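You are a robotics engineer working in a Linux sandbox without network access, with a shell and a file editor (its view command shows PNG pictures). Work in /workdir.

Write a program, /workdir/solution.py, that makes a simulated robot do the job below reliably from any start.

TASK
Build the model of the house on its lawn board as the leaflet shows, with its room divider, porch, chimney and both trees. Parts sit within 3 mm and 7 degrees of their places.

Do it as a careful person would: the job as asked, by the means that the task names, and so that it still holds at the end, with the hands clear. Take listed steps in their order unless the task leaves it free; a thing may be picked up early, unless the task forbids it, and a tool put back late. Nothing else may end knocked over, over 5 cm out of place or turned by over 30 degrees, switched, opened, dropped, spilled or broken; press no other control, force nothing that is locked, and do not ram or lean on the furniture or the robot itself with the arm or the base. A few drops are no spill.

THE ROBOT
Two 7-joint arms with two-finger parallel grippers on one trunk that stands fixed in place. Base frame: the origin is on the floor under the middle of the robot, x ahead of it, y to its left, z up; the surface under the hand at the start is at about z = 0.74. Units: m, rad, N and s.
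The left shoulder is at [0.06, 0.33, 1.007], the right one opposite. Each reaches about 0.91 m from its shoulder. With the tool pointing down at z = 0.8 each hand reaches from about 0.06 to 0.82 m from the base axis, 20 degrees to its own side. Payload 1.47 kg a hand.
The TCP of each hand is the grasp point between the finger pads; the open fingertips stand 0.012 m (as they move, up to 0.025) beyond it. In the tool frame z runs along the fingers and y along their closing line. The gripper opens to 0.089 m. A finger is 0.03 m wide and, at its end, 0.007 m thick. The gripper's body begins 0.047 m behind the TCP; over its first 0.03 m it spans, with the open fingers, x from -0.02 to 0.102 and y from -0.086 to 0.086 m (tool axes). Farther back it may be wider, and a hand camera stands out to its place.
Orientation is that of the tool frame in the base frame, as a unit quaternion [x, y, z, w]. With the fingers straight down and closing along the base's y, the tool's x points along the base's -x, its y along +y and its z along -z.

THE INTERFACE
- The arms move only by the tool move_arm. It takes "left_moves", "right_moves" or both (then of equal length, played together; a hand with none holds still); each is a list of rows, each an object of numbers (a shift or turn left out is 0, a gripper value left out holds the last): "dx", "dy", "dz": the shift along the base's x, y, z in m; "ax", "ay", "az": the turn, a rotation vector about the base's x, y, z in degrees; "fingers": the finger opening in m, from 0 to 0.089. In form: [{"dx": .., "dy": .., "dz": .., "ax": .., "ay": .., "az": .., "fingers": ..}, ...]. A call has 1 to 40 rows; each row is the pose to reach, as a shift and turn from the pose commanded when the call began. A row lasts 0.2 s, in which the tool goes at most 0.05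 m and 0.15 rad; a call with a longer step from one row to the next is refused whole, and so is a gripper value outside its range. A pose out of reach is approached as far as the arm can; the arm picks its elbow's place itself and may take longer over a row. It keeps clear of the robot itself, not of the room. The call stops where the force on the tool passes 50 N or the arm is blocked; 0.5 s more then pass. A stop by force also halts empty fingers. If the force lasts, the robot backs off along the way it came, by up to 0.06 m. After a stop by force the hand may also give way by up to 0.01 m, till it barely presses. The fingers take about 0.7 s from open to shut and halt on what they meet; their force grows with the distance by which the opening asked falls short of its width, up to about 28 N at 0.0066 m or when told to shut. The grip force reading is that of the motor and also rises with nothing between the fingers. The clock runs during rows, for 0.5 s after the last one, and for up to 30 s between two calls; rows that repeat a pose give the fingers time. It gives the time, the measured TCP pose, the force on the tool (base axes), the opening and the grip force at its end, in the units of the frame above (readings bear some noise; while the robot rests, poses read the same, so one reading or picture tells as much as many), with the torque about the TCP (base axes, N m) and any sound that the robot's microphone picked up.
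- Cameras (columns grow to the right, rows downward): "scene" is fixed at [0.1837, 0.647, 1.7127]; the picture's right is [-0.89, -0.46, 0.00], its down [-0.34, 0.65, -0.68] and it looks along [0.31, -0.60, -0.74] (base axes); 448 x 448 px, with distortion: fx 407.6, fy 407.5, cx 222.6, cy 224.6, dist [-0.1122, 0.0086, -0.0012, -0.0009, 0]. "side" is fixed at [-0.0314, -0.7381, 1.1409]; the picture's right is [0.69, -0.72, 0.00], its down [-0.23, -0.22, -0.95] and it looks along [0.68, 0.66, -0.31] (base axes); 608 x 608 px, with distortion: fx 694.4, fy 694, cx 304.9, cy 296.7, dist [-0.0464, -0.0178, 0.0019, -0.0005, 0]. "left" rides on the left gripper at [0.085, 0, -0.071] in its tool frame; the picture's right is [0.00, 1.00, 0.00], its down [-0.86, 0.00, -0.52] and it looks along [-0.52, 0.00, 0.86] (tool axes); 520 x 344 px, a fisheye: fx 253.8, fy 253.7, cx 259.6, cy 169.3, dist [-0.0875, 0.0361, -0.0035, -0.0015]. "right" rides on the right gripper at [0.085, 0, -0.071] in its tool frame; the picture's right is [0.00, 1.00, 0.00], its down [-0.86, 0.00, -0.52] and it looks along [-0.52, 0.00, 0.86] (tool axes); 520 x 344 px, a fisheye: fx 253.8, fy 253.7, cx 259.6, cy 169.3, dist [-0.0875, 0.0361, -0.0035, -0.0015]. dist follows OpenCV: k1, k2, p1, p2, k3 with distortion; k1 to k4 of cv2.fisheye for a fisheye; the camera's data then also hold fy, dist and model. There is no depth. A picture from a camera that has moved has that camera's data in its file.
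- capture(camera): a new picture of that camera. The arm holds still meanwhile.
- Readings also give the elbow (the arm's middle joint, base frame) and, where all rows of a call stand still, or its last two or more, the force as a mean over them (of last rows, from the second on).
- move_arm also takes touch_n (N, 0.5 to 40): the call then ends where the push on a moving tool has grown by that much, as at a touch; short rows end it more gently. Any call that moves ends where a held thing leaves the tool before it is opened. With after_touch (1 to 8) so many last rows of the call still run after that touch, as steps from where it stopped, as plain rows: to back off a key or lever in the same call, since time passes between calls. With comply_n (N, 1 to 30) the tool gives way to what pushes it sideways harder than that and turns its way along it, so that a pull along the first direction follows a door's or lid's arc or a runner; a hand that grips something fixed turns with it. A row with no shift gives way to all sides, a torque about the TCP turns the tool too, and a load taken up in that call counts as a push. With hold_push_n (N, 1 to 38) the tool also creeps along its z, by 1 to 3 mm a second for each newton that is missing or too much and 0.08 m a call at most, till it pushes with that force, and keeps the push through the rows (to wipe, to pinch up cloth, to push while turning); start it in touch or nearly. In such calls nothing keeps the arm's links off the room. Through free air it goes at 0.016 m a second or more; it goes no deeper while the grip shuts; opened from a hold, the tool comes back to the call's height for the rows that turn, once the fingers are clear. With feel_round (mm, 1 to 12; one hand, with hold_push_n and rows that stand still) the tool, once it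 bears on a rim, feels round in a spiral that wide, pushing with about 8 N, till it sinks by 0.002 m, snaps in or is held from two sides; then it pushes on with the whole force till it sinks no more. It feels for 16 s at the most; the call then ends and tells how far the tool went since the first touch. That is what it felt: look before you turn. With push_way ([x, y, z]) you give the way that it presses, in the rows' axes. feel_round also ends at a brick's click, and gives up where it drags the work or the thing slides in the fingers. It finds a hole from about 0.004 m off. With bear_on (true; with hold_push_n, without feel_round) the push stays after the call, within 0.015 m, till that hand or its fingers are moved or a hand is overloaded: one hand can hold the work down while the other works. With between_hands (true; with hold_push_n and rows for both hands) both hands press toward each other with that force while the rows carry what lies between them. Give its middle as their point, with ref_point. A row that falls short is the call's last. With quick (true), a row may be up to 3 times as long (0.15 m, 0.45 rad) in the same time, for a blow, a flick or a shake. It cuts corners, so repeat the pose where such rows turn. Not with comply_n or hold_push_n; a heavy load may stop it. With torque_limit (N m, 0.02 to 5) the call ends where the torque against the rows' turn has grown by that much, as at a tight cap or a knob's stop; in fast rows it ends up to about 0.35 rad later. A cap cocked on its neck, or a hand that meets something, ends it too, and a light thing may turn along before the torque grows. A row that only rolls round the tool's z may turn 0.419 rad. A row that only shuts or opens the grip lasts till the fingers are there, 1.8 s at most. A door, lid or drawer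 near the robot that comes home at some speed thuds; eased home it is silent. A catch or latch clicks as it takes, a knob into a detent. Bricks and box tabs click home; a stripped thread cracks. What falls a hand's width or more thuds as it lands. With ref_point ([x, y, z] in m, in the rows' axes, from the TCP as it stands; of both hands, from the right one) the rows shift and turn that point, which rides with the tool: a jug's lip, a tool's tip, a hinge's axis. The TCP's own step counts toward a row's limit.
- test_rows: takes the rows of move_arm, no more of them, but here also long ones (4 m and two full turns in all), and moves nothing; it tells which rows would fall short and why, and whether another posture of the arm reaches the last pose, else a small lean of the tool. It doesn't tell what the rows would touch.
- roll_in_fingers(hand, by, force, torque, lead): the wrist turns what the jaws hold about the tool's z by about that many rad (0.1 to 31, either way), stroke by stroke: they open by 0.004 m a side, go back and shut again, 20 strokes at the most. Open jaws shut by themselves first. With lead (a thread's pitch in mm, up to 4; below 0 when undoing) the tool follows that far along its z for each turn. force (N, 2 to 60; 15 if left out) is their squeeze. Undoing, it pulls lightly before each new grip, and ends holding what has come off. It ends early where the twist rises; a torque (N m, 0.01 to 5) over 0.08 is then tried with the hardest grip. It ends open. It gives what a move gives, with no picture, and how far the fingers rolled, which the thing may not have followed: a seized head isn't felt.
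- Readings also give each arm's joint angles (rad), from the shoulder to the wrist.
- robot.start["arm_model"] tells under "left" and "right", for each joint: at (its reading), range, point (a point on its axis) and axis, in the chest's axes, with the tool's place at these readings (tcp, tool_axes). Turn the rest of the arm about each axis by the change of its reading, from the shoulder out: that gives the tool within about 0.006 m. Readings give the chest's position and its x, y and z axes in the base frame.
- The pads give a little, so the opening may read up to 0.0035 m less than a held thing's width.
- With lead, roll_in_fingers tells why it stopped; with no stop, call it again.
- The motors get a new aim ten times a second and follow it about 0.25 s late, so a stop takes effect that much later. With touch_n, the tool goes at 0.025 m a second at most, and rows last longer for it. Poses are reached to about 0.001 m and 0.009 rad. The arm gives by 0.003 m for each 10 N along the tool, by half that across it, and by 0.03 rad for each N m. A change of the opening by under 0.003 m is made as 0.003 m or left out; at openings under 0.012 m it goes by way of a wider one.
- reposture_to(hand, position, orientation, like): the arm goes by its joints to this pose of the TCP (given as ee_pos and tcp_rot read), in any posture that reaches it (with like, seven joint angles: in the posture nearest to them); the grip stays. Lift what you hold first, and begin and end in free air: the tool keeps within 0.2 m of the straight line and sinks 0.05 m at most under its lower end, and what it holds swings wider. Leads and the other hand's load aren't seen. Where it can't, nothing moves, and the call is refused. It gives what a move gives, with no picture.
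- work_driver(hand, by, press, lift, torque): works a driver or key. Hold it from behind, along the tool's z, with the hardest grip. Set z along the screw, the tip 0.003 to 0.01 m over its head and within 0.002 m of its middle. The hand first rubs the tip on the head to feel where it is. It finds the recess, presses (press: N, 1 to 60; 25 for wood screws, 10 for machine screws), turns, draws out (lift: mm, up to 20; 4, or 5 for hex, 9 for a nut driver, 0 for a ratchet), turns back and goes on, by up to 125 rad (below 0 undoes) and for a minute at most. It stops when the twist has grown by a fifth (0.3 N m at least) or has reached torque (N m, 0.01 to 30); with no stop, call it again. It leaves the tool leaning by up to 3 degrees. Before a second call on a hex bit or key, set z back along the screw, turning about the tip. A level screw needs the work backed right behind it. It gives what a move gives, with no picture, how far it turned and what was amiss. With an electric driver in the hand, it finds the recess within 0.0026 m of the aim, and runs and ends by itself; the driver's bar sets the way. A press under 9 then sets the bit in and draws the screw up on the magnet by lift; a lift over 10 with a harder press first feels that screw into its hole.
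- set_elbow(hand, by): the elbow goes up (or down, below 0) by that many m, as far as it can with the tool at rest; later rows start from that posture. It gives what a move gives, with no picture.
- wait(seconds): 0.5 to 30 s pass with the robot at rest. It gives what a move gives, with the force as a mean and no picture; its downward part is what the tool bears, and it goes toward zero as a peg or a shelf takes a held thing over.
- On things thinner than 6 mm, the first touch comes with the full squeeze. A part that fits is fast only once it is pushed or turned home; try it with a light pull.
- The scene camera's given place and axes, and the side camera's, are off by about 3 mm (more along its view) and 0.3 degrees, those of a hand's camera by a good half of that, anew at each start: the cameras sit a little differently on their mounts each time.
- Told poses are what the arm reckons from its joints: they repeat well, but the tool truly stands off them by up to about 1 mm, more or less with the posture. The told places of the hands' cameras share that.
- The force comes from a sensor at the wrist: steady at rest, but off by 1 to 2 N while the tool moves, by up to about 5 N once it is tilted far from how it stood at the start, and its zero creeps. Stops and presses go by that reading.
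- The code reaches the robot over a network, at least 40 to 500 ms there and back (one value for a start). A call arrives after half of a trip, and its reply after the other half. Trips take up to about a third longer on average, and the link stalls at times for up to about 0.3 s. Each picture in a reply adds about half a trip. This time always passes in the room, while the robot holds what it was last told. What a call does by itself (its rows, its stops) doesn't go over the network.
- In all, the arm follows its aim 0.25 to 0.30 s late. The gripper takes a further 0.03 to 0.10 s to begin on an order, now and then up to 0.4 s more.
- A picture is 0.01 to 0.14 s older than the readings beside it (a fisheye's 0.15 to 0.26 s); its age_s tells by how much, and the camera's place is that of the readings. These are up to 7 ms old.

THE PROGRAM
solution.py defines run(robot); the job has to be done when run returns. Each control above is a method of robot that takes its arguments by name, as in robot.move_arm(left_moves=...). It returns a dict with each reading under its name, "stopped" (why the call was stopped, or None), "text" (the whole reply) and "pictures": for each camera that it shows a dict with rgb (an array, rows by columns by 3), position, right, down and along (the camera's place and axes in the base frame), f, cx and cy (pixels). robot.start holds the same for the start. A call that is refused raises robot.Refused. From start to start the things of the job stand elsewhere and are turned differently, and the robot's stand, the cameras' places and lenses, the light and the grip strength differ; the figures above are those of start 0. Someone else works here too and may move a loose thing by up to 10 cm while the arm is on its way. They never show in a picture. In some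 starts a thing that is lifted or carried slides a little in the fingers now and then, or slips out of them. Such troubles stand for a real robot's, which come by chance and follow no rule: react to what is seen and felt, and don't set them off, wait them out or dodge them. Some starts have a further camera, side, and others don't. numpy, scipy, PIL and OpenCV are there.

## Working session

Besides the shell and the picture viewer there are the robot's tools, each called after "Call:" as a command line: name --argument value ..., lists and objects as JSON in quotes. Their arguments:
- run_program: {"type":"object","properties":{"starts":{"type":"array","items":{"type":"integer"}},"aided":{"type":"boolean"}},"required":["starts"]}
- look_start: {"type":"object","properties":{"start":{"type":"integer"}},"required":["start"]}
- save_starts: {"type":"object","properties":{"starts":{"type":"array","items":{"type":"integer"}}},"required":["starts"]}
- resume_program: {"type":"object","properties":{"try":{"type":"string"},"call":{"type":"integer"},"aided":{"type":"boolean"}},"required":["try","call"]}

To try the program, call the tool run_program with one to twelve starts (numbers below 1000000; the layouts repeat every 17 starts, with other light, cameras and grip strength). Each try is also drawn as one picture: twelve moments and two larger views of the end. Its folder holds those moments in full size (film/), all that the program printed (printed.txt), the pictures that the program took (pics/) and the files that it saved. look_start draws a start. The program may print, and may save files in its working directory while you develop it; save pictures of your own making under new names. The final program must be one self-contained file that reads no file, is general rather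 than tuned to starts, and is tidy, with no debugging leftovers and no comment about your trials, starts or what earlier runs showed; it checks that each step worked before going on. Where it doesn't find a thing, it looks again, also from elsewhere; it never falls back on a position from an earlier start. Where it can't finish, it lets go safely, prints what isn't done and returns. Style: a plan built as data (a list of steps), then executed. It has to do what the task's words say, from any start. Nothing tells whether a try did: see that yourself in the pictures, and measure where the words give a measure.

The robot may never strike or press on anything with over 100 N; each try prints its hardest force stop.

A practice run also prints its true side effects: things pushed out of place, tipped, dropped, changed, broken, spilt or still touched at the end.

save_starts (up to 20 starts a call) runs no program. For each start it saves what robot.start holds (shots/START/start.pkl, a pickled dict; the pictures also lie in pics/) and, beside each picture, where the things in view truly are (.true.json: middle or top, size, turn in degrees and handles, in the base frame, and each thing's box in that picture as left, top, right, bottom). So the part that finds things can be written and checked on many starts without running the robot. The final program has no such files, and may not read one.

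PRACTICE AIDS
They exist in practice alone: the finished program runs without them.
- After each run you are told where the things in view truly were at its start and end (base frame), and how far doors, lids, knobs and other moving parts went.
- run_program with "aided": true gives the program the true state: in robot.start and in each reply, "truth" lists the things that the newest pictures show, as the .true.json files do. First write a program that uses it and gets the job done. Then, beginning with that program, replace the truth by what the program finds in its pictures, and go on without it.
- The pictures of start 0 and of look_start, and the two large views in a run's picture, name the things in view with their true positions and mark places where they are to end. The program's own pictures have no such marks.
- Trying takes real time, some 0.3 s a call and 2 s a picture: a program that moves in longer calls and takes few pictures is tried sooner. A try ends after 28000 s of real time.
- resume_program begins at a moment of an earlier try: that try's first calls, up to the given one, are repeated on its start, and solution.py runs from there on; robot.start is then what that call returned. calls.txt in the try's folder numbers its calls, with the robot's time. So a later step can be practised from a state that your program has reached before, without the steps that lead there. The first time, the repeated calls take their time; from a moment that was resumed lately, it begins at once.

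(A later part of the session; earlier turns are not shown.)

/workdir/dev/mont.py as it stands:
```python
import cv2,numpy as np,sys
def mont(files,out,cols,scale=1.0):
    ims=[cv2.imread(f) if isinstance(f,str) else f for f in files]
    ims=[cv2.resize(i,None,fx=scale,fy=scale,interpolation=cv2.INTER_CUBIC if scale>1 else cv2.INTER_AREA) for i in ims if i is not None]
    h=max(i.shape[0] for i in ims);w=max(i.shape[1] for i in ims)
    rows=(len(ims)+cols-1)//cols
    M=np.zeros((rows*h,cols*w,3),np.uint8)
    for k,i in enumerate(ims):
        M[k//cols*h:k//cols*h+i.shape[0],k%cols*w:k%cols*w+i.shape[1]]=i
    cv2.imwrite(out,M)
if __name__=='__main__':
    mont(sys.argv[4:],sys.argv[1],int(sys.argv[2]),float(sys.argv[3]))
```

View /workdir/view/a.png

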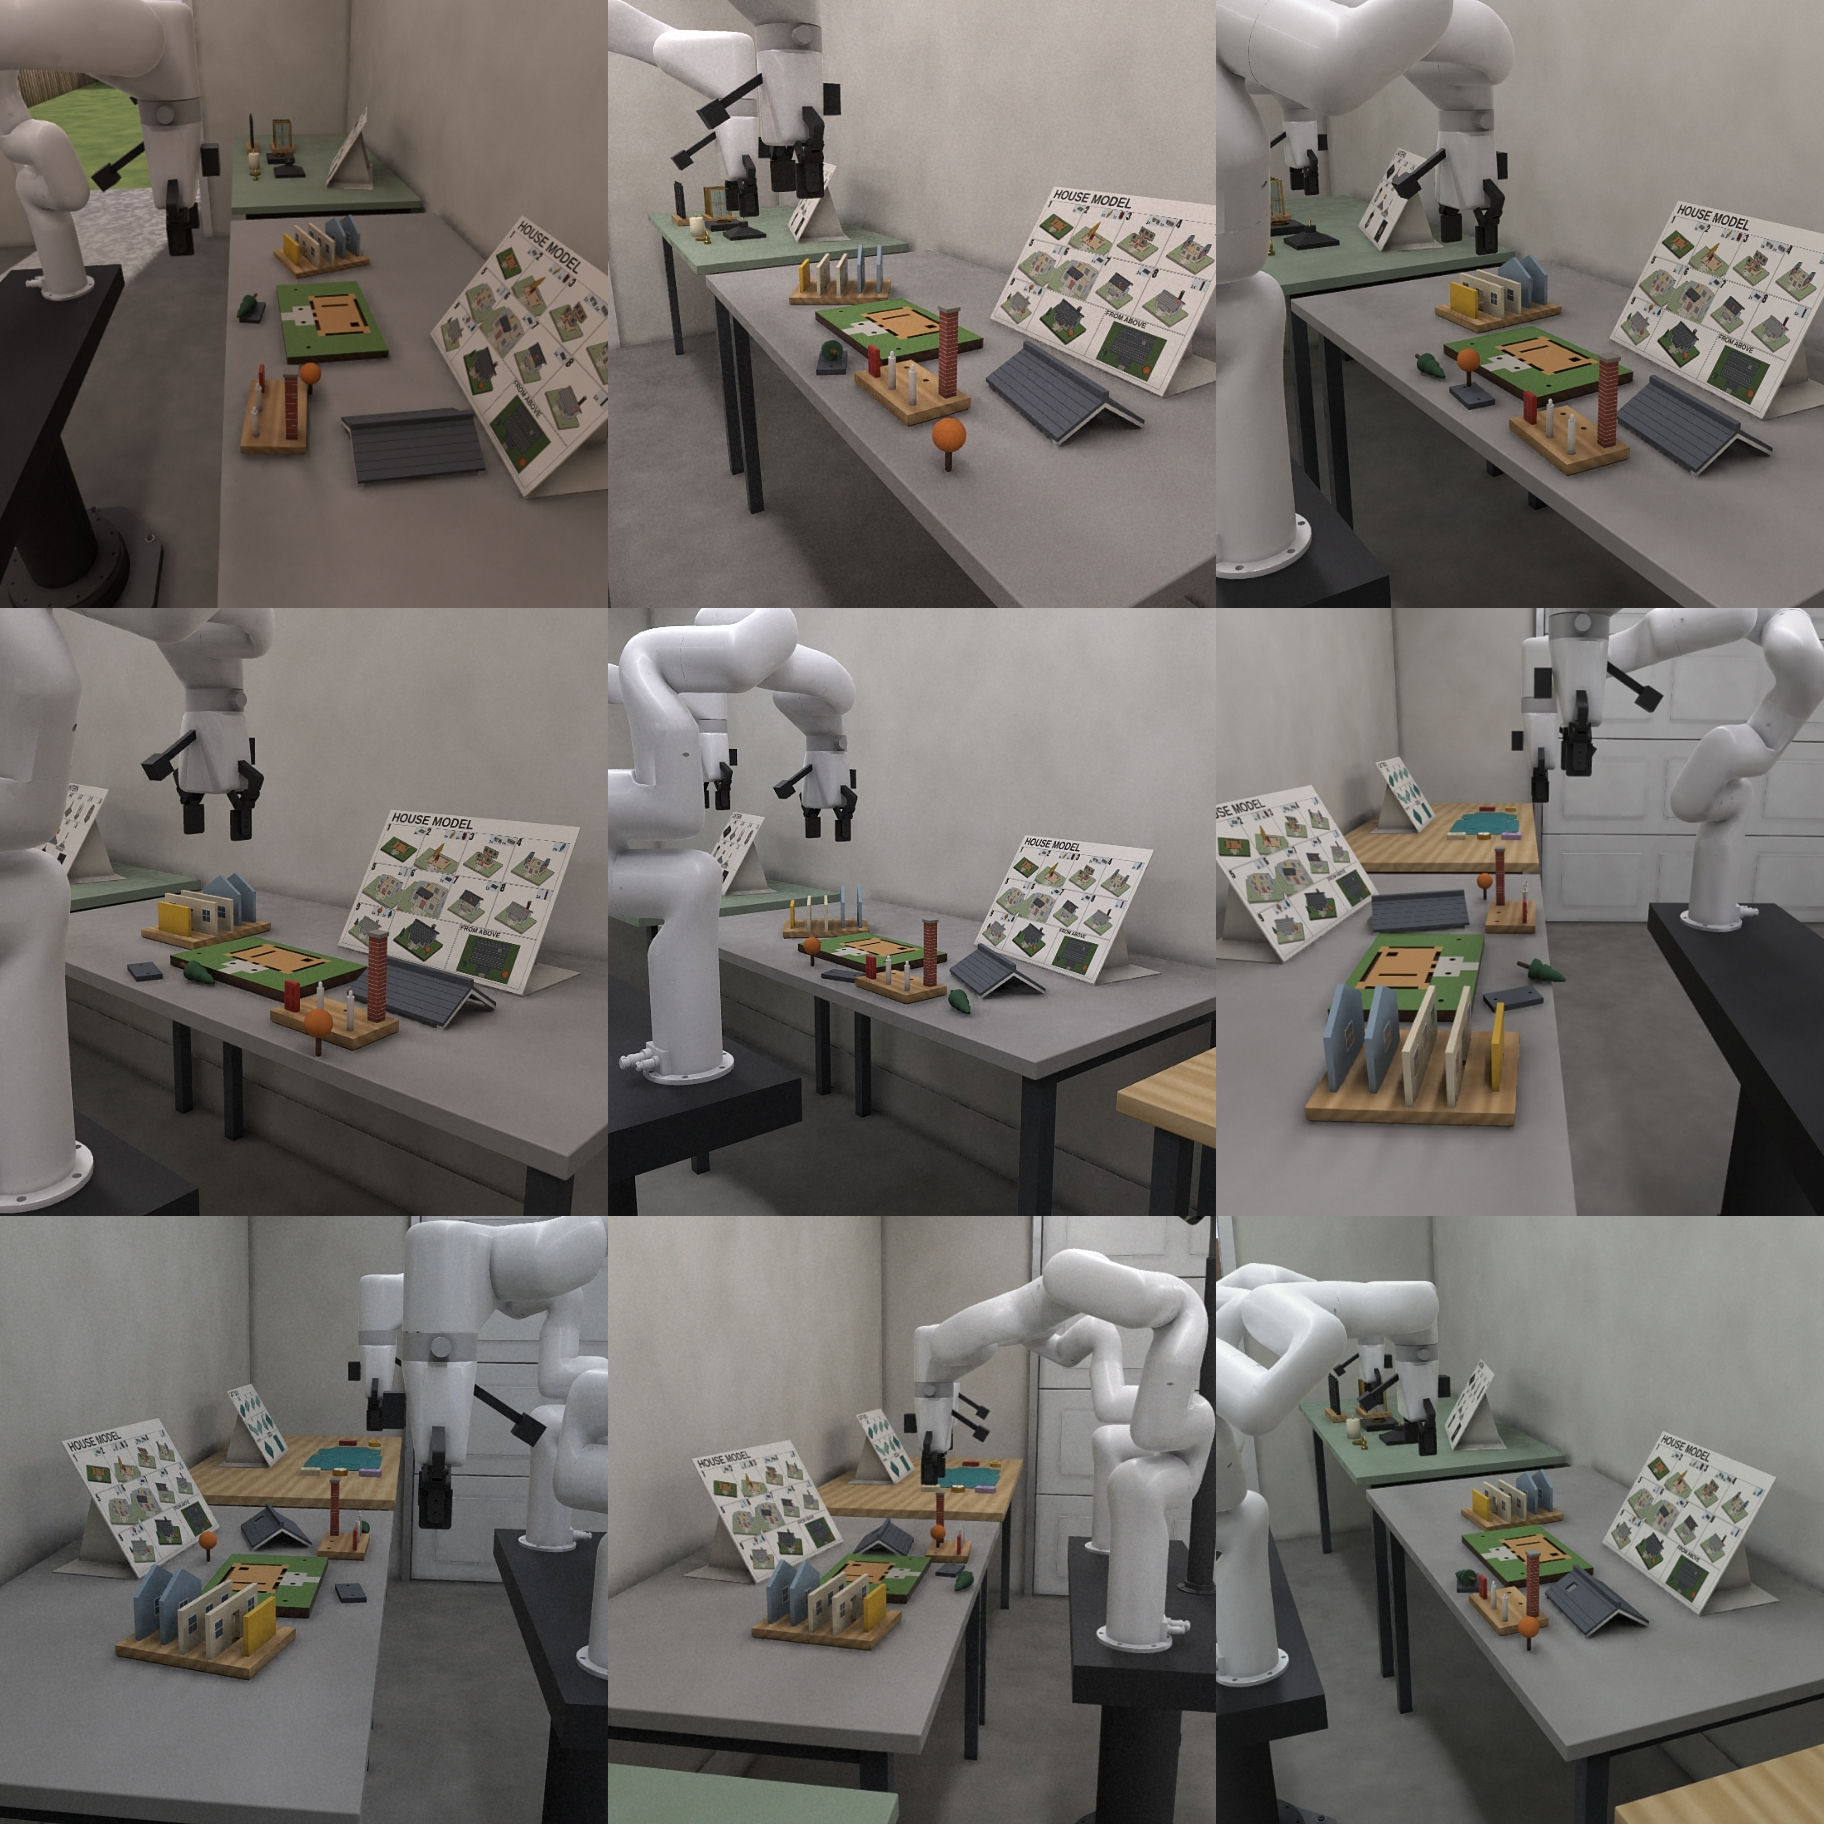

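View /workdir/view/b.png

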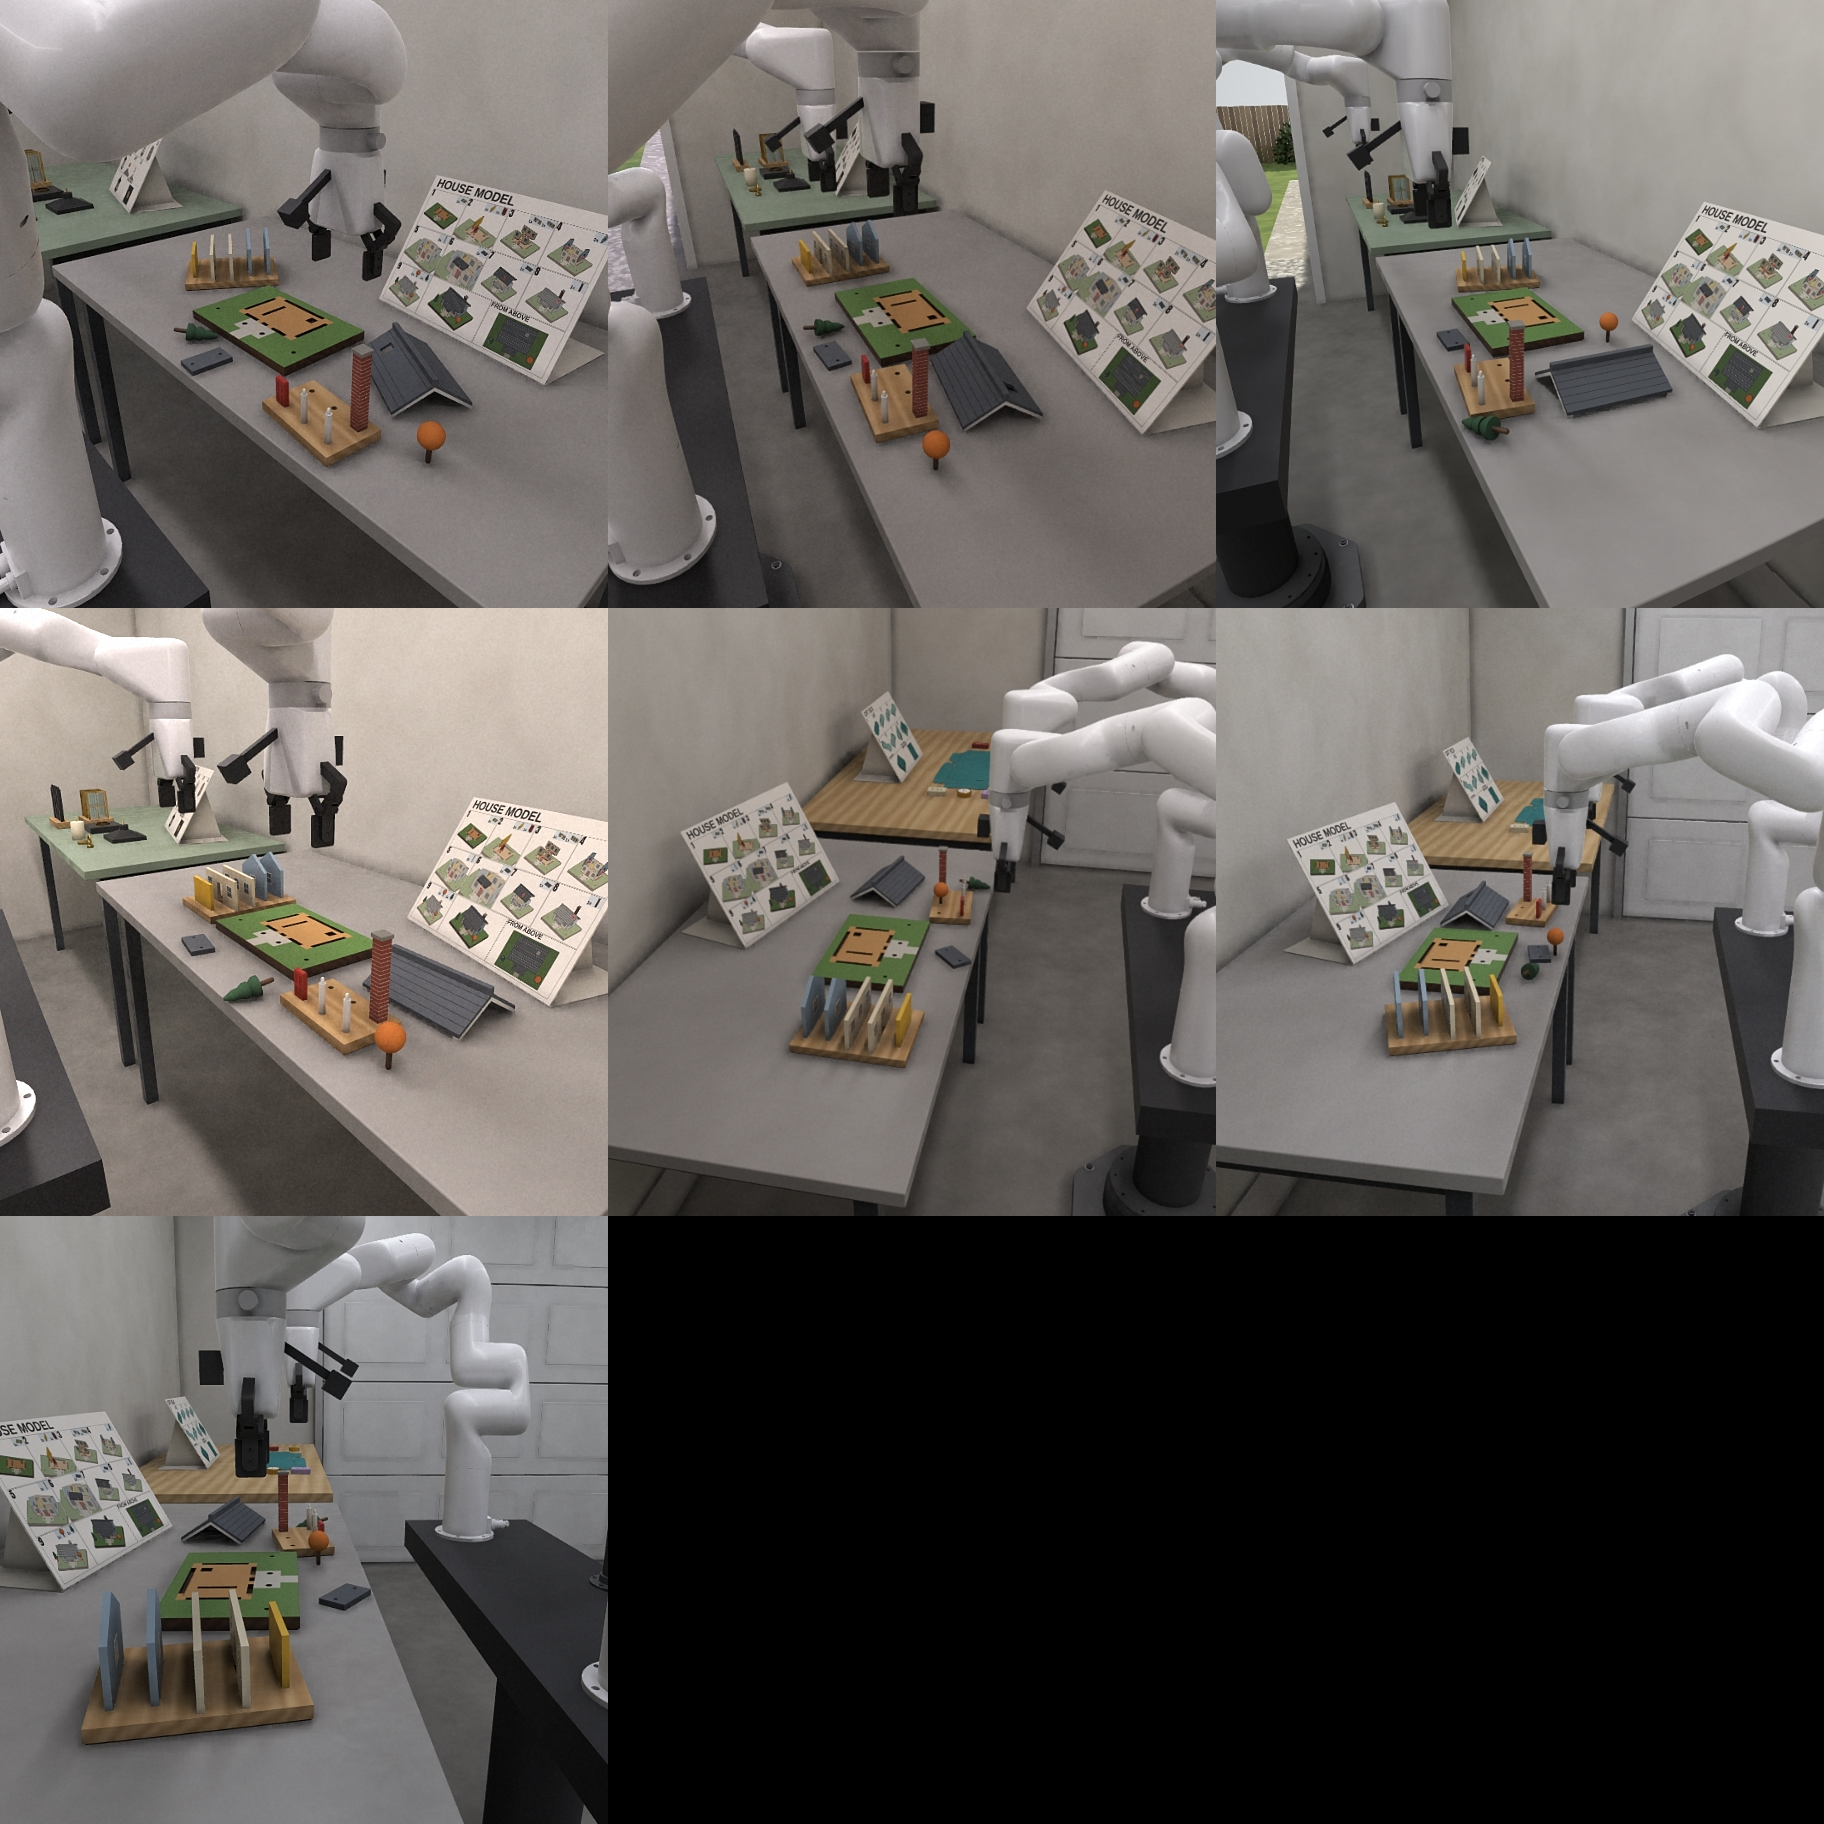

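```bash
cd /workdir; cat > dev/exlib.py <<'E'
import numpy as np, pickle, time, cv2
from scipy.spatial.transform import Rotation as Rot
DOWN=np.diag([-1.,1,-1])
def Rz(d): return Rot.from_euler('z',d,degrees=True).as_matrix()
def Ry(d): return Rot.from_euler('y',d,degrees=True).as_matrix()
def Rx(d): return Rot.from_euler('x',d,degrees=True).as_matrix()
class A:
    def __init__(s,robot):
        s.r=robot; s.last=robot.start; s.n=0; s.log=[]
    def pose(s,h):
        return np.array(s.last[h+'_ee_pos']),Rot.from_quat(s.last[h+'_tcp_rot']).as_matrix()
    def rows(s,h,p,R=None,f=None,step=0.04,ast=0.13):
        p0,R0=s.pose(h)
        d=np.array(p)-p0
        w=np.zeros(3) if R is None else Rot.from_matrix(R@R0.T).as_rotvec()
        n=int(max(1,np.ceil(np.linalg.norm(d)/step),np.ceil(np.linalg.norm(w)/ast)))
        rows=[]
        for i in range(1,n+1):
            a=i/n
            r=dict(zip(['dx','dy','dz','ax','ay','az'],map(float,list(d*a)+list(np.degrees(w*a)))))
            if f is not None: r['fingers']=f
            rows.append(r)
        return rows
    def go(s,h,p,R=None,f=None,step=0.04,hold=0,**k):
        rows=s.rows(h,p,R,f,step)
        rows=rows+[rows[-1]]*hold
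        t=time.time()
        s.last=s.r.move_arm(**{h+'_moves':rows[:40]},**k)
        q,Q=s.pose(h)
        print('go',h,np.round(p,4),'->',q,'ang',None if R is None else round(np.degrees(Rot.from_matrix(R@Q.T).magnitude()),2),'F',s.last[h+'_wrist_force'],'w',s.last[h+'_grip_width'],s.last['stopped'],list(s.last.get('pictures',{})),'t',s.last['time_s'],round(time.time()-t,2))
        return s.last
    def snap(s,c,name):
        t=time.time()
        r=s.r.capture(camera=c)
        pickle.dump({'pic':r['pictures'][c],'last':{k:v for k,v in s.last.items() if k!='pictures'},'rep':{k:v for k,v in r.items() if k!='pictures'}},open(name+'.pkl','wb'))
        cv2.imwrite(name+'.png',r['pictures'][c]['rgb'][...,::-1])
        print('snap',name,round(time.time()-t,2))
        return r
    def camat(s,h,target,dist,R,f=None):
        along=R@np.array([-0.5175,0,0.8557])
        c=np.array(target)-along*dist
        p=c-R@np.array([0.085,0,-0.071])
        return s.go(h,p,R,f,hold=2)
E
cat > dev/ex1.py <<'E'
def run(robot):
    a=A(robot)
    print([x for x in dir(robot) if not x.startswith('_')])
    r=a.go('right',[0.55,-0.2,1.05],DOWN)
    print(r['text']); print(r.keys())
    R=Ry(-25)@DOWN
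    a.go('right',[0.72,-0.2,1.03],R,hold=2); r=a.snap('right','leaf_all'); print(r['text']); print(r.keys())
    for k,(y,z) in enumerate([(-0.08,1.03),(-0.2,1.03),(-0.32,1.03)]):
        a.go('right',[0.78,y,z],R,hold=2); a.snap('right','leaf_t%d'%k)
    for k,(y,z) in enumerate([(-0.32,0.94),(-0.2,0.94),(-0.08,0.94)]):
        a.go('right',[0.76,y,z],R,hold=2); a.snap('right','leaf_b%d'%k)
    a.go('right',[0.6,0,1.0],DOWN)
    Rv=Ry(31)@DOWN
    a.camat('right',[0.63,0,0.76],0.25,Rv); a.snap('right','board_top')
    a.camat('right',[0.63,-0.04,0.76],0.15,Rv); a.snap('right','board_top_r')
    a.camat('right',[0.63,0.04,0.76],0.15,Rv); a.snap('right','board_top_l')
    a.go('right',[0.63,0,0.80],DOWN,hold=2); a.snap('right','board_near')
    a.go('right',[0.57,0,0.79],DOWN,hold=2); a.snap('right','board_near2')
    a.go('right',[0.476,0.026,0.79],DOWN,hold=2); a.snap('right','canopy')
    a.go('right',[0.441,-0.135,0.82],DOWN,hold=2); a.snap('right','fir')
    a.go('right',[0.44,-0.22,0.86],DOWN,hold=2); a.snap('right','door')
    a.go('right',[0.44,-0.32,0.92],DOWN,hold=2); a.snap('right','holder')
    a.go('right',[0.5,-0.32,1.0],DOWN,hold=2)
    a.go('right',[0.68,-0.34,0.95],DOWN,hold=2); a.snap('right','roof')
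    a.go('right',[0.5,-0.4,1.05],DOWN,hold=2)
    a.go('left',[0.5,0.3,1.0],DOWN,hold=2);a.snap('left','rack0')
    a.go('left',[0.6,0.3,0.88],DOWN,hold=2);a.snap('left','rack1')
    a.go('left',[0.68,0.3,0.9],DOWN,hold=2);a.snap('left','rack2')
    a.go('left',[0.68,0.3,0.92],Rz(90)@DOWN,hold=2);a.snap('left','rack3')
    print(a.last['text'])
E
cat dev/exlib.py dev/ex1.py > solution.py
```

```text
(no output)
```

Call:
run_program --starts '[0]' --aided true

```text
start 0: the program ran to its end; ended at 54 s after 46 calls; force stops 0; side effects: none; picture: runs/002_start0/film.png
truly, at the start (base frame, m): room divider middle [0.603, 0.296, 0.784], turned -92.0 degrees; doorway wall middle [0.647, 0.295, 0.788], turned -92.0 degrees; window wall middle [0.691, 0.293, 0.788], turned -92.0 degrees; gable wall middle [0.735, 0.291, 0.806], turned -92.0 degrees; gable wall middle [0.779, 0.289, 0.806], turned -92.0 degrees; model door middle [0.482, -0.214, 0.777], turned -90.0 degrees; porch column middle [0.482, -0.27, 0.782], turned -90.0 degrees; porch column middle [0.482, -0.326, 0.782], turned -90.0 degrees; model fir middle [0.441, -0.135, 0.755], turned -34.0 degrees; model maple middle [0.464, -0.421, 0.772], turned 47.0 degrees; model chimney middle [0.538, -0.326, 0.818], turned -90.0 degrees; porch canopy middle [0.476, 0.026, 0.745], turned -96.0 degrees; model roof middle [0.682, -0.34, 0.771], turned 111.0 degrees; small parts holder middle [0.51, -0.27, 0.749], turned -90.0 degrees; lawn board middle [0.63, 0.0, 0.75], turned -90.0 degrees
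truly, at the end (base frame, m): room divider middle [0.603, 0.296, 0.784], turned -92.0 degrees; doorway wall middle [0.647, 0.295, 0.788], turned -92.0 degrees; window wall middle [0.691, 0.293, 0.788], turned -92.0 degrees; gable wall middle [0.735, 0.291, 0.806], turned -92.0 degrees; gable wall middle [0.779, 0.289, 0.806], turned -92.0 degrees; model door middle [0.482, -0.214, 0.777], turned -90.0 degrees; porch column middle [0.482, -0.27, 0.782], turned -90.0 degrees; porch column middle [0.482, -0.326, 0.782], turned -90.0 degrees; model fir middle [0.441, -0.135, 0.755], turned -34.0 degrees; model maple middle [0.464, -0.421, 0.772], turned 47.0 degrees; model chimney middle [0.538, -0.326, 0.818], turned -90.0 degrees; porch canopy middle [0.476, 0.026, 0.745], turned -96.0 degrees; model roof middle [0.682, -0.34, 0.771], turned 111.0 degrees; wall holder middle [0.691, 0.293, 0.749], turned -92.0 degrees; small parts holder middle [0.51, -0.27, 0.749], turned -90.0 degrees; lawn board middle [0.63, 0.0, 0.75], turned -90.0 degrees
.3] w 0.0887 None [] t 26.6 1.77
snap board_near 0.92
go right [0.57 0.   0.79] -> [ 0.5699 -0.      0.7899] ang 0.26 F [-0.2, -0.1, -0.2] w 0.0887 None [] t 28.5 1.23
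snap board_near2 0.79
go right [0.476 0.026 0.79 ] -> [0.4763 0.0259 0.79  ] ang 0.26 F [0.1, 0.3, 0.0] w 0.0887 None [] t 30.6 1.21
snap canopy 0.94
go right [ 0.441 -0.135  0.82 ] -> [ 0.4413 -0.1347  0.8201] ang 0.36 F [-0.1, 0.0, -0.1] w 0.0887 None [] t 33.1 1.29
snap fir 0.9
go right [ 0.44 -0.22  0.86] -> [ 0.4397 -0.2207  0.8598] ang 0.28 F [0.0, 0.0, 0.1] w 0.0887 None [] t 35.1 1.3
snap door 0.82
go right [ 0.44 -0.32  0.92] -> [ 0.4399 -0.3199  0.92  ] ang 0.16 F [0.2, 0.2, 0.1] w 0.0887 None [] t 37.1 1.22
snap holder 0.99
go right [ 0.5  -0.32  1.  ] -> [ 0.5001 -0.3194  1.0005] ang 0.16 F [0.0, -0.2, 0.1] w 0.0887 None [] t 39.2 1.39
go right [ 0.68 -0.34  0.95] -> [ 0.6801 -0.34    0.95  ] ang 0.5 F [0.1, -0.1, 0.5] w 0.0887 None [] t 41.4 1.62
snap roof 0.82
go right [ 0.5  -0.4   1.05] -> [ 0.5001 -0.4003  1.0494] ang 0.11 F [0.3, 0.2, 0.1] w 0.0887 None [] t 44.0 1.47
go left [0.5 0.3 1. ] -> [0.4998 0.2996 1.0002] ang 0.26 F [-0.1, 0.1, 0.4] w 0.0887 None [] t 47.1 2.21
snap rack0 0.88
go left [0.6  0.3  0.88] -> [0.5994 0.3002 0.8796] ang 0.36 F [0.3, -0.1, 0.1] w 0.0887 None [] t 49.5 1.43
snap rack1 1.0
go left [0.68 0.3  0.9 ] -> [0.6801 0.3006 0.8996] ang 0.43 F [-0.3, 0.0, 0.4] w 0.0887 None [] t 51.6 1.24
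snap rack2 0.75
go left [0.68 0.3  0.92] -> [0.6808 0.2994 0.906 ] ang 63.29 F [-0.2, -0.1, 0.2] w 0.0887 None [] t 53.8 1.49
snap rack3 0.81
time_s: 53.8
left_ee_pos: [0.6808, 0.2994, 0.906]
left_tcp_rot: [-0.231, 0.973, 0.003, -0.001]
left_wrist_force: [-0.2, -0.1, 0.2]
left_moment: [0.02, -0.02, 0.0]
left_grip_width: 0.0887
left_grip_force: 0.0
left_joint angles: [-2.321, -1.422, 1.349, 1.335, 1.47, 1.819, 3.063]
left_elbow: [0.2938, 0.1539, 1.062]
left hand out of reach, approached as far as the arm can: row 5 (row 5: joint 7 at its end (1 is at the shoulder); short by 0.002 m and 0.14 rad)
right_ee_pos: [0.4998, -0.4003, 1.0495]
right_tcp_rot: [0.0, 1.0, -0.001, 0.0]
right_wrist_force: [-0.1, 0.1, -0.1]
right_moment: [-0.02, -0.03, 0.0]
right_grip_width: 0.0887
right_grip_force: 0.0
right_joint angles: [1.721, -1.127, -1.084, 1.838, -0.99, 1.869, -2.522]
right_elbow: [0.144, -0.5741, 1.1551]
left joints allow a turn about the tool's z of: [6.109, 0.0]
chest position: [0.0001, -0.0, 1.0069]
chest axes: [[1.0, -0.0001, 0.0], [0.0001, 1.0, 0.0], [0.0, 0.0, 1.0]]
```

```bash
cd /workdir; ls runs/002_start0 runs/002_start0/pics; head -c 5000 runs/002_start0/printed.txt; head runs/002_start0/calls.txt; cat > dev/rot.py <<'E'
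import sys,cv2
sys.path.insert(0,'/workdir/dev')
from mont import mont
mont([cv2.imread(f)[::-1,::-1] for f in sys.argv[4:]],sys.argv[1],int(sys.argv[2]),float(sys.argv[3]))
E
R=runs/002_start0; python3 dev/rot.py view/a.png 2 1.8 $R/leaf_t0.png $R/leaf_t2.png $R/leaf_b2.png $R/leaf_b0.png $R/leaf_b1.png $R/leaf_all.png
```

```text
runs/002_start0:
board_near.pkl
board_near.png
board_near2.pkl
board_near2.png
board_top.pkl
board_top.png
board_top_l.pkl
board_top_l.png
board_top_r.pkl
board_top_r.png
calls.txt
canopy.pkl
canopy.png
door.pkl
door.png
film
film.png
fir.pkl
fir.png
holder.pkl
holder.png
leaf_all.pkl
leaf_all.png
leaf_b0.pkl
leaf_b0.png
leaf_b1.pkl
leaf_b1.png
leaf_b2.pkl
leaf_b2.png
leaf_t0.pkl
leaf_t0.png
leaf_t1.pkl
leaf_t1.png
leaf_t2.pkl
leaf_t2.png
pics
printed.txt
rack0.pkl
rack0.png
rack1.pkl
rack1.png
rack2.pkl
rack2.png
rack3.pkl
rack3.png
roof.pkl
roof.png
solution.py

runs/002_start0/pics:
000_left.json
000_left.png
000_right.json
000_right.png
000_scene.json
000_scene.png
000_side.json
000_side.png
003_right.json
003_right.png
006_right.json
006_right.png
008_right.json
008_right.png
011_right.json
011_right.png
013_right.json
013_right.png
015_right.json
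015_right.png
018_right.json
018_right.png
021_right.json
021_right.png
023_right.json
023_right.png
026_right.json
026_right.png
028_right.json
028_right.png
030_right.json
030_right.png
033_right.json
033_right.png
035_right.json
035_right.png
037_right.json
037_right.png
040_right.json
040_right.png
043_right.json
043_right.png
047_left.json
047_left.png
050_left.json
050_left.png
052_left.json
052_left.png
054_left.json
054_left.png
['Refused', 'start']
go right [ 0.55 -0.2   1.05] -> [ 0.5504 -0.2006  1.0503] ang 0.26 F [0.2, -0.4, 0.1] w 0.0887 None [] t 1.5 1.27
time_s: 1.5
left_ee_pos: [0.4772, 0.6334, 1.0196]
left_tcp_rot: [0.0, 1.0, 0.001, -0.001]
left_wrist_force: [-0.3, 0.1, 0.5]
left_moment: [-0.01, -0.04, 0.01]
left_grip_width: 0.0887
left_grip_force: 0.0
left_joint angles: [-0.414, 0.131, -0.229, 1.735, 0.03, 1.279, 2.491]
left_elbow: [0.137, 0.3771, 1.291]
right_ee_pos: [0.5504, -0.2006, 1.0503]
right_tcp_rot: [0.001, 1.0, 0.0, -0.002]
right_wrist_force: [0.2, -0.4, 0.1]
right_moment: [0.06, 0.02, 0.0]
right_grip_width: 0.0887
right_grip_force: 0.0
right_joint angles: [2.183, -0.569, -1.56, 1.653, -0.569, 1.51, -2.473]
right_elbow: [0.1941, -0.4291, 1.2539]
right joints allow a turn about the tool's z of: [5.76, -0.873]
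chest position: [0.0001, -0.0, 1.0069]
chest axes: [[1.0, 0.0001, 0.0], [-0.0001, 1.0, 0.0], [0.0, 0.0, 1.0]]
dict_keys(['stopped', 'text', 'time_s', 'left_ee_pos', 'left_tcp_rot', 'left_wrist_force', 'left_moment', 'left_grip_width', 'left_grip_force', 'left_joint angles', 'left_elbow', 'right_ee_pos', 'right_tcp_rot', 'right_wrist_force', 'right_moment', 'right_grip_width', 'right_grip_force', 'right_joint angles', 'right_elbow', "right joints allow a turn about the tool's z of", 'chest position', 'chest axes', 'truth', 'pictures'])
go right [ 0.72 -0.2   1.03] -> [ 0.7197 -0.1989  1.0299] ang 0.13 F [-0.2, -0.1, -0.1] w 0.0887 None [] t 3.6 1.74
snap leaf_all 0.94
taken
dict_keys(['stopped', 'text', 'taken', 'truth', 'pictures'])
go right [ 0.78 -0.08  1.03] -> [ 0.7793 -0.0806  1.0295] ang 0.37 F [0.0, -0.1, 0.2] w 0.0887 None [] t 7.2 2.66
snap leaf_t0 1.02
go right [ 0.78 -0.2   1.03] -> [ 0.7811 -0.1991  1.0308] ang 0.35 F [0.2, -0.2, 0.2] w 0.0887 None [] t 10.0 1.91
snap leaf_t1 0.85
go right [ 0.78 -0.32  1.03] -> [ 0.7793 -0.3209  1.0296] ang 0.18 F [0.1, -0.1, -0.1] w 0.0887 None [] t 12.3 1.27
snap leaf_t2 0.96
go right [ 0.76 -0.32  0.94] -> [ 0.7601 -0.3196  0.9396] ang 0.32 F [0.2, 0.2, 0.1] w 0.0887 None [] t 14.3 1.39
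snap leaf_b0 0.81
go right [ 0.76 -0.2   0.94] -> [ 0.7603 -0.2006  0.9404] ang 0.21 F [-0.2, -0.2, 0.0] w 0.0887 None [] t 16.4 1.39
snap leaf_b1 0.83
go right [ 0.76 -0.08  0.94] -> [ 0.7602 -0.0799  0.9402] ang 0.24 F [0.3, -0.1, 0.1] w 0.0887 None [] t 18.6 1.16
snap leaf_b2 1.0
go right [0.6 0.  1. ] -> [ 6.0020e-01 -3.0000e-04  1.0002e+00] ang 0.11 F [0.3, -0.5, 0.1] w 0.0887 None [] t 20.7 1.28
go right [0.6656 0.     0.9054] -> [ 6.011e-01 -4.000e-04  9.975e-01] ang 30.08 F [0.0, -0.2, 0.1] w 0.0887 None [] t 21.6 0.56
snap board_top 0.83
go right [ 0.6659 -0.04    0.8054] -> [ 0.6029 -0.0015  0.9934] ang 29.51 F [-0.1, -0.1, 0.4] w 0.0887 None [] t 22.9 0.95
snap board_top_r 0.86
go right [0.6659 0.04   0.8054] -> [ 0.6028 -0.0017  0.9922] ang 29.51 F [0.2, -0.1, 0.2] w 0.0887 None [] t 24.1 0.61
snap board_top_l 0.92
go right [0.63 0.   0.8 ] -> [0.6297 0.     0.7997] ang 0.43 F [-0.3, 0.0, 0.3] w 0.0887 None [] t 26.6 1.77
snap board_near 0.92
go right [0.57 0.   0.79] -> [ 0.5699 -0.      0.7899] ang 0.26 F [-0.2, -0.1, -0.2] w 0.0887 None [] t 28.5 1.23
snap board_near2 0.79
go right [0.476 0.026 0.79 ] -> [0.4763 0.0259 0.79  ] ang 0.26 F [0.1, 0.3, 0.0] w 0.0887 None [] t 30.6 1.21
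snap canopy 0.94
go right [ 0.441 -0.135  0.82 ] -> [ 0.4413 -0.1347  0.8201] ang 0.36 F [-0.1, 0.0, -0.1] w 0.0887 None [] t 33.1 1.29
snap fir 0.9
go right [ 0.44 -0.22  0.86] -> [ 0.4397 -0.2207  0.8598] ang 0.28 F [0.0, 0.0, 0.1] w 0.0887 None [] t 35.1 1.3
snap door 0.82
go right [ 0.44 -0.32  0.92] -> [ 0.4399 -0.3199  0.92  ] ang 0.16 F [0.2, 0.2, 0.1] w 0.0887 None [] t 37.1 1.22
snap holder 0.99
go right [ 0.5  -0.32  1.  ] -> [ 0.5001 -0.3194  1.0005] ang 0.16 F [0.0, -0.2, 0.1] w 0.0887 None [] t 39.2 1.39
go right [ 0.68 -0.34  0.95] -> [ 0.6801 -0.34    0.95  ] ang 0.5 F [0.1, -0.1, 0.5] w 0.0887 None [] t 41.4 1.62
snap roof 0.82
go right [ 0.5  -0.4   1.05] -> [ 0.5001 -0.4003  1.0494] ang 0.11 F [0.3, 0.2, 0.1] w 0.0887 None [] t 44.0 1.47
go left [0.5 0.3 1. ] -> [0.4998 0.2996 1.0002] ang 0.26 F [-0.1, 0.1, 0.4] w 0.0887 None [] t 47.1 2.21
snap rack0 0.88
go left [0.6  0.3  0.88] -> [0.5994 0.3002 0.8796] ang 0.36 F [0.3, -0.1, 0.1] w 0.0887 None [] t 49.5 1.43
snap rack1 1.0
go left [0.68 0.3  0.9 ] -> [0.6801 0.3006 0.8996] ang 0.43 F [-0.3, 0.0, 0.4] w 0.0887 None [] t 51.6 1.24
snap rack2 0.75
go left [0.68 0.3  0.92] -> [0.6808 0.2994 0.906 ] ang 63.29 F [-0.2, -0.1, 0.2] w 0.0887 None [] t 53.8 1.49
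snap rack3 0.81
time_s: 53.8
left_ee_pos: [0.6808, 0.2994, 0.906]
left_tcp_rot: [-0.231, 0.973, 0.003, -0.001]
left_wrist_force: [-0.2, -0.1, 0.2]
left_moment: [0.02, -0.02, 0.0]
left_grip_width: 0.0887
left_grip_force: 0.0
left_joint angles: [-2.321, -1.422, 1.349, 1.335, 1.47, 1.819, 3.063]
left_elbow: [0.2938, 0.1539, 1.062]
left hand out of reach, approached as far as the arm can: row 5 (row 5: joint 7 at its end (1 is at the shoulder); short by 0.002 m and 0.11 1.5 s move_arm
2 3.6 s move_arm
3 3.8 s capture
4 7.2 s move_arm
5 7.4 s capture
6 10.0 s move_arm
7 10.2 s capture
8 12.3 s move_arm
9 12.5 s capture
10 14.3 s move_arm
```

View /workdir/view/a.png

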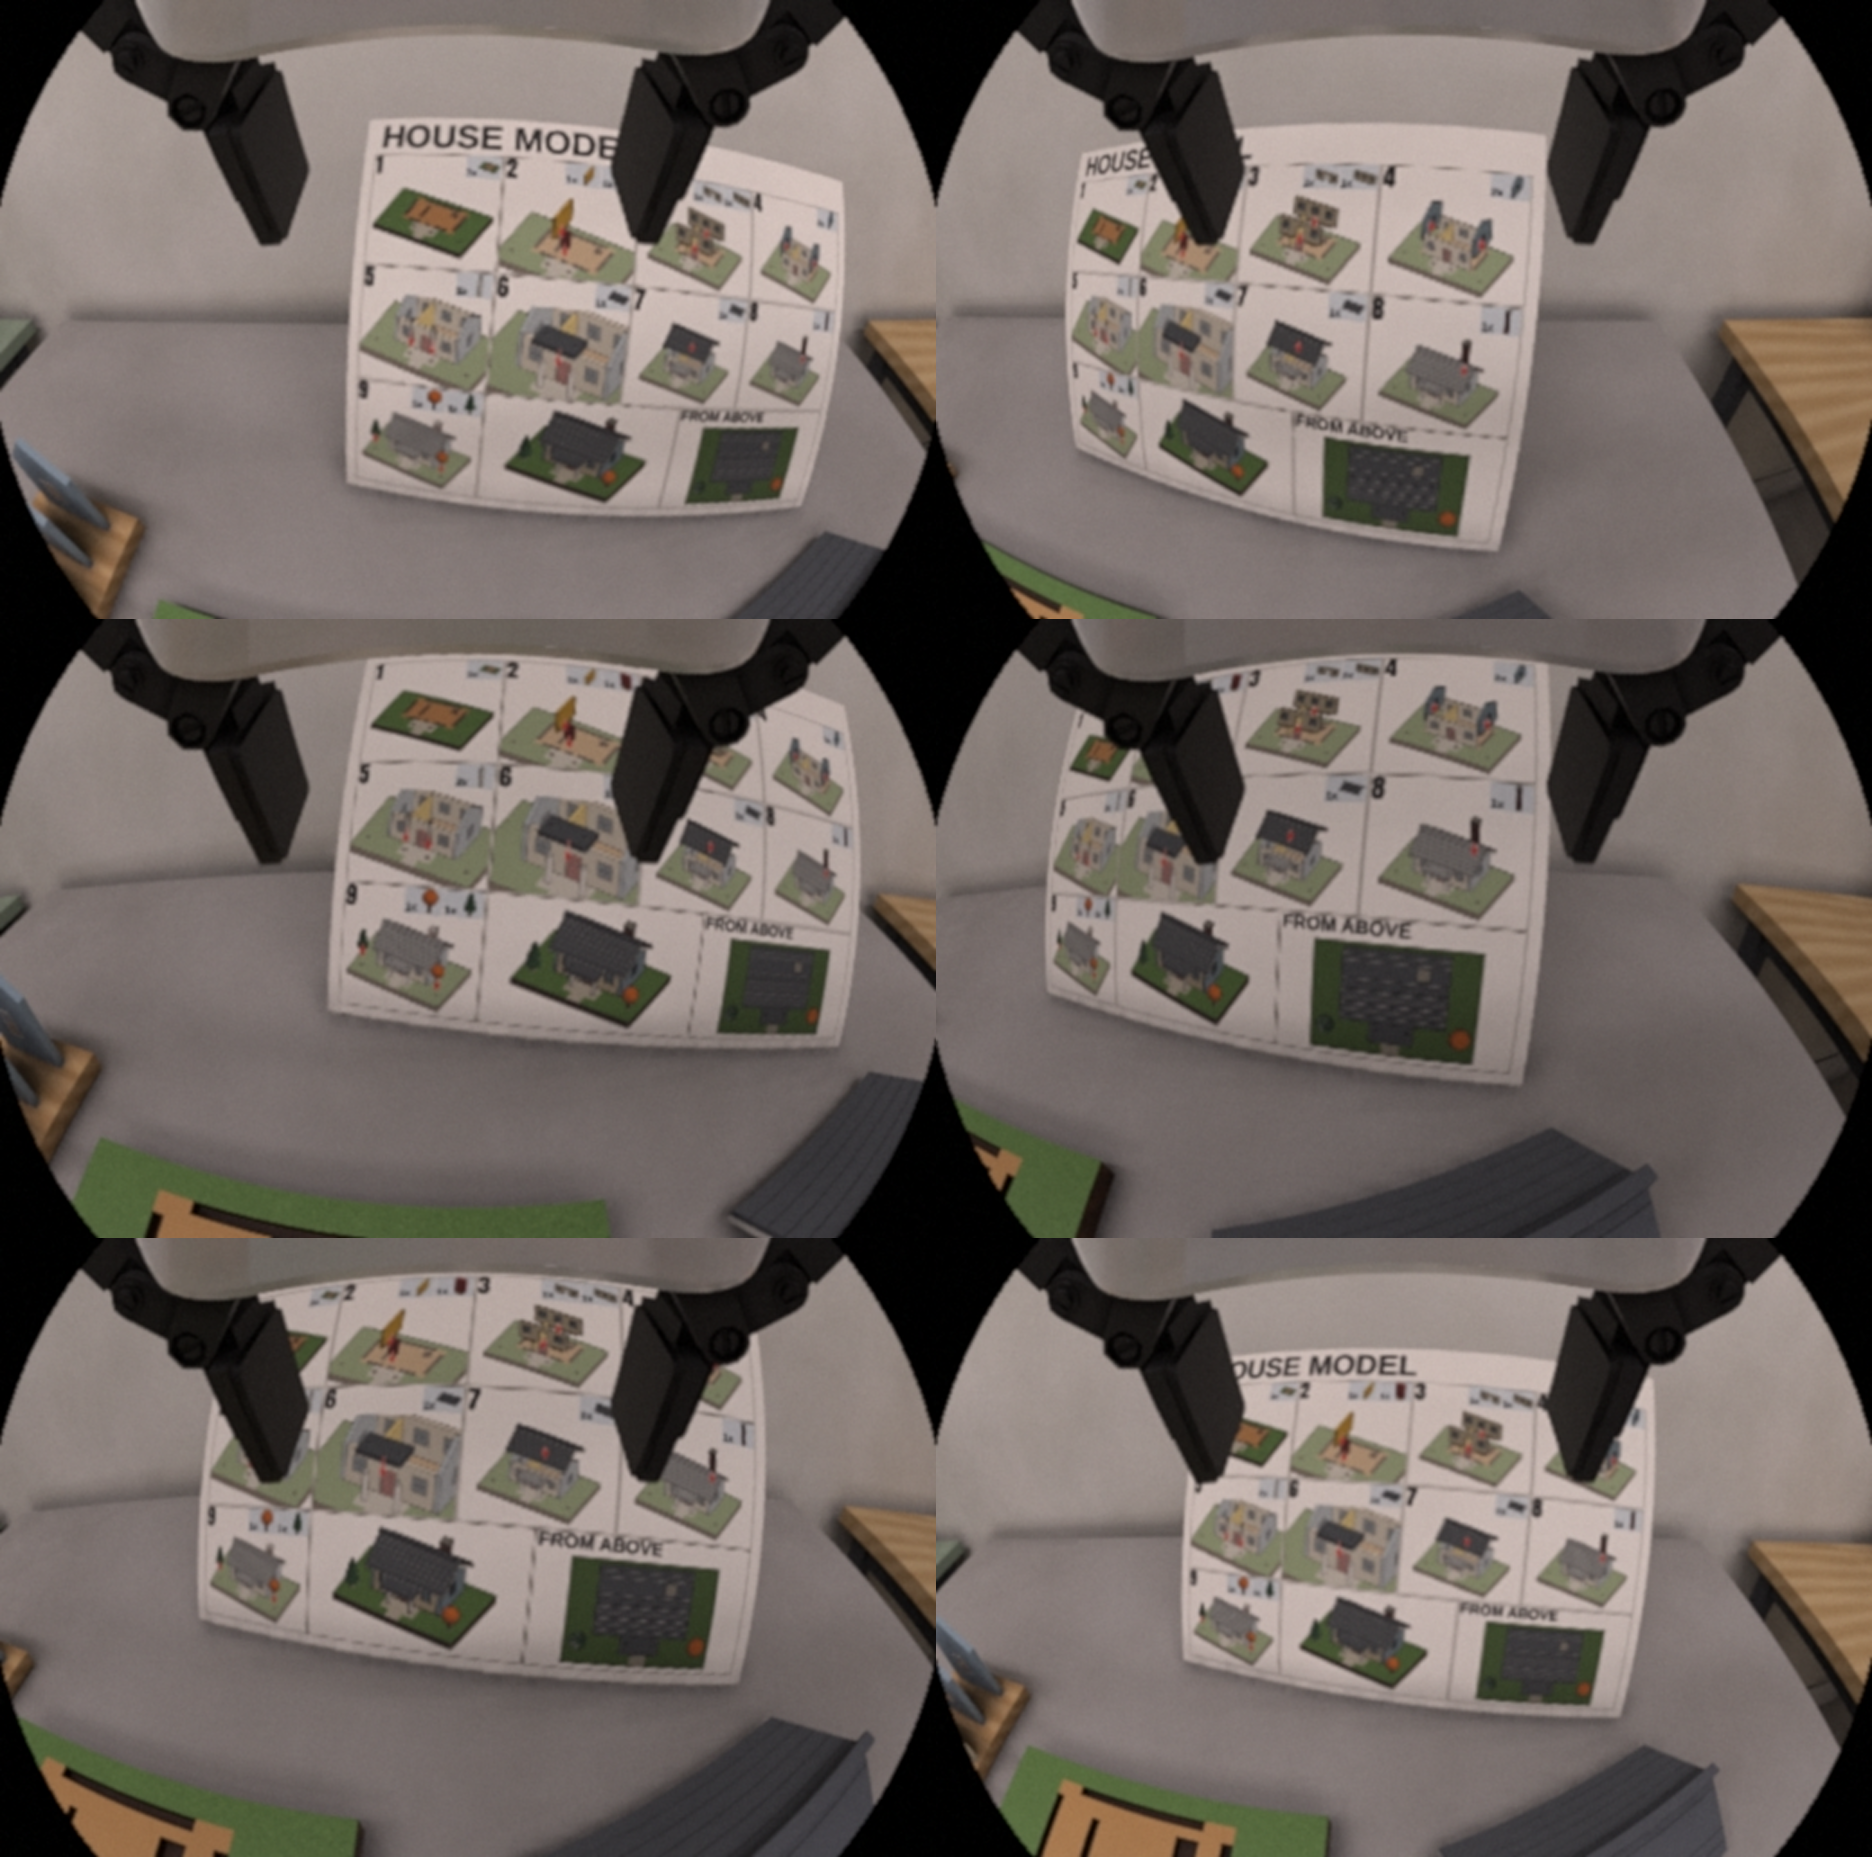

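```bash
cd /workdir; R=runs/002_start0; python3 dev/rot.py view/a.png 2 1.6 $R/board_top.png $R/board_near.png $R/board_near2.png $R/canopy.png $R/fir.png $R/door.png;  python3 dev/rot.py view/b.png 2 1.6 $R/holder.png $R/roof.png $R/rack0.png $R/rack1.png $R/rack2.png $R/rack3.png
```

```text
(no output)
```

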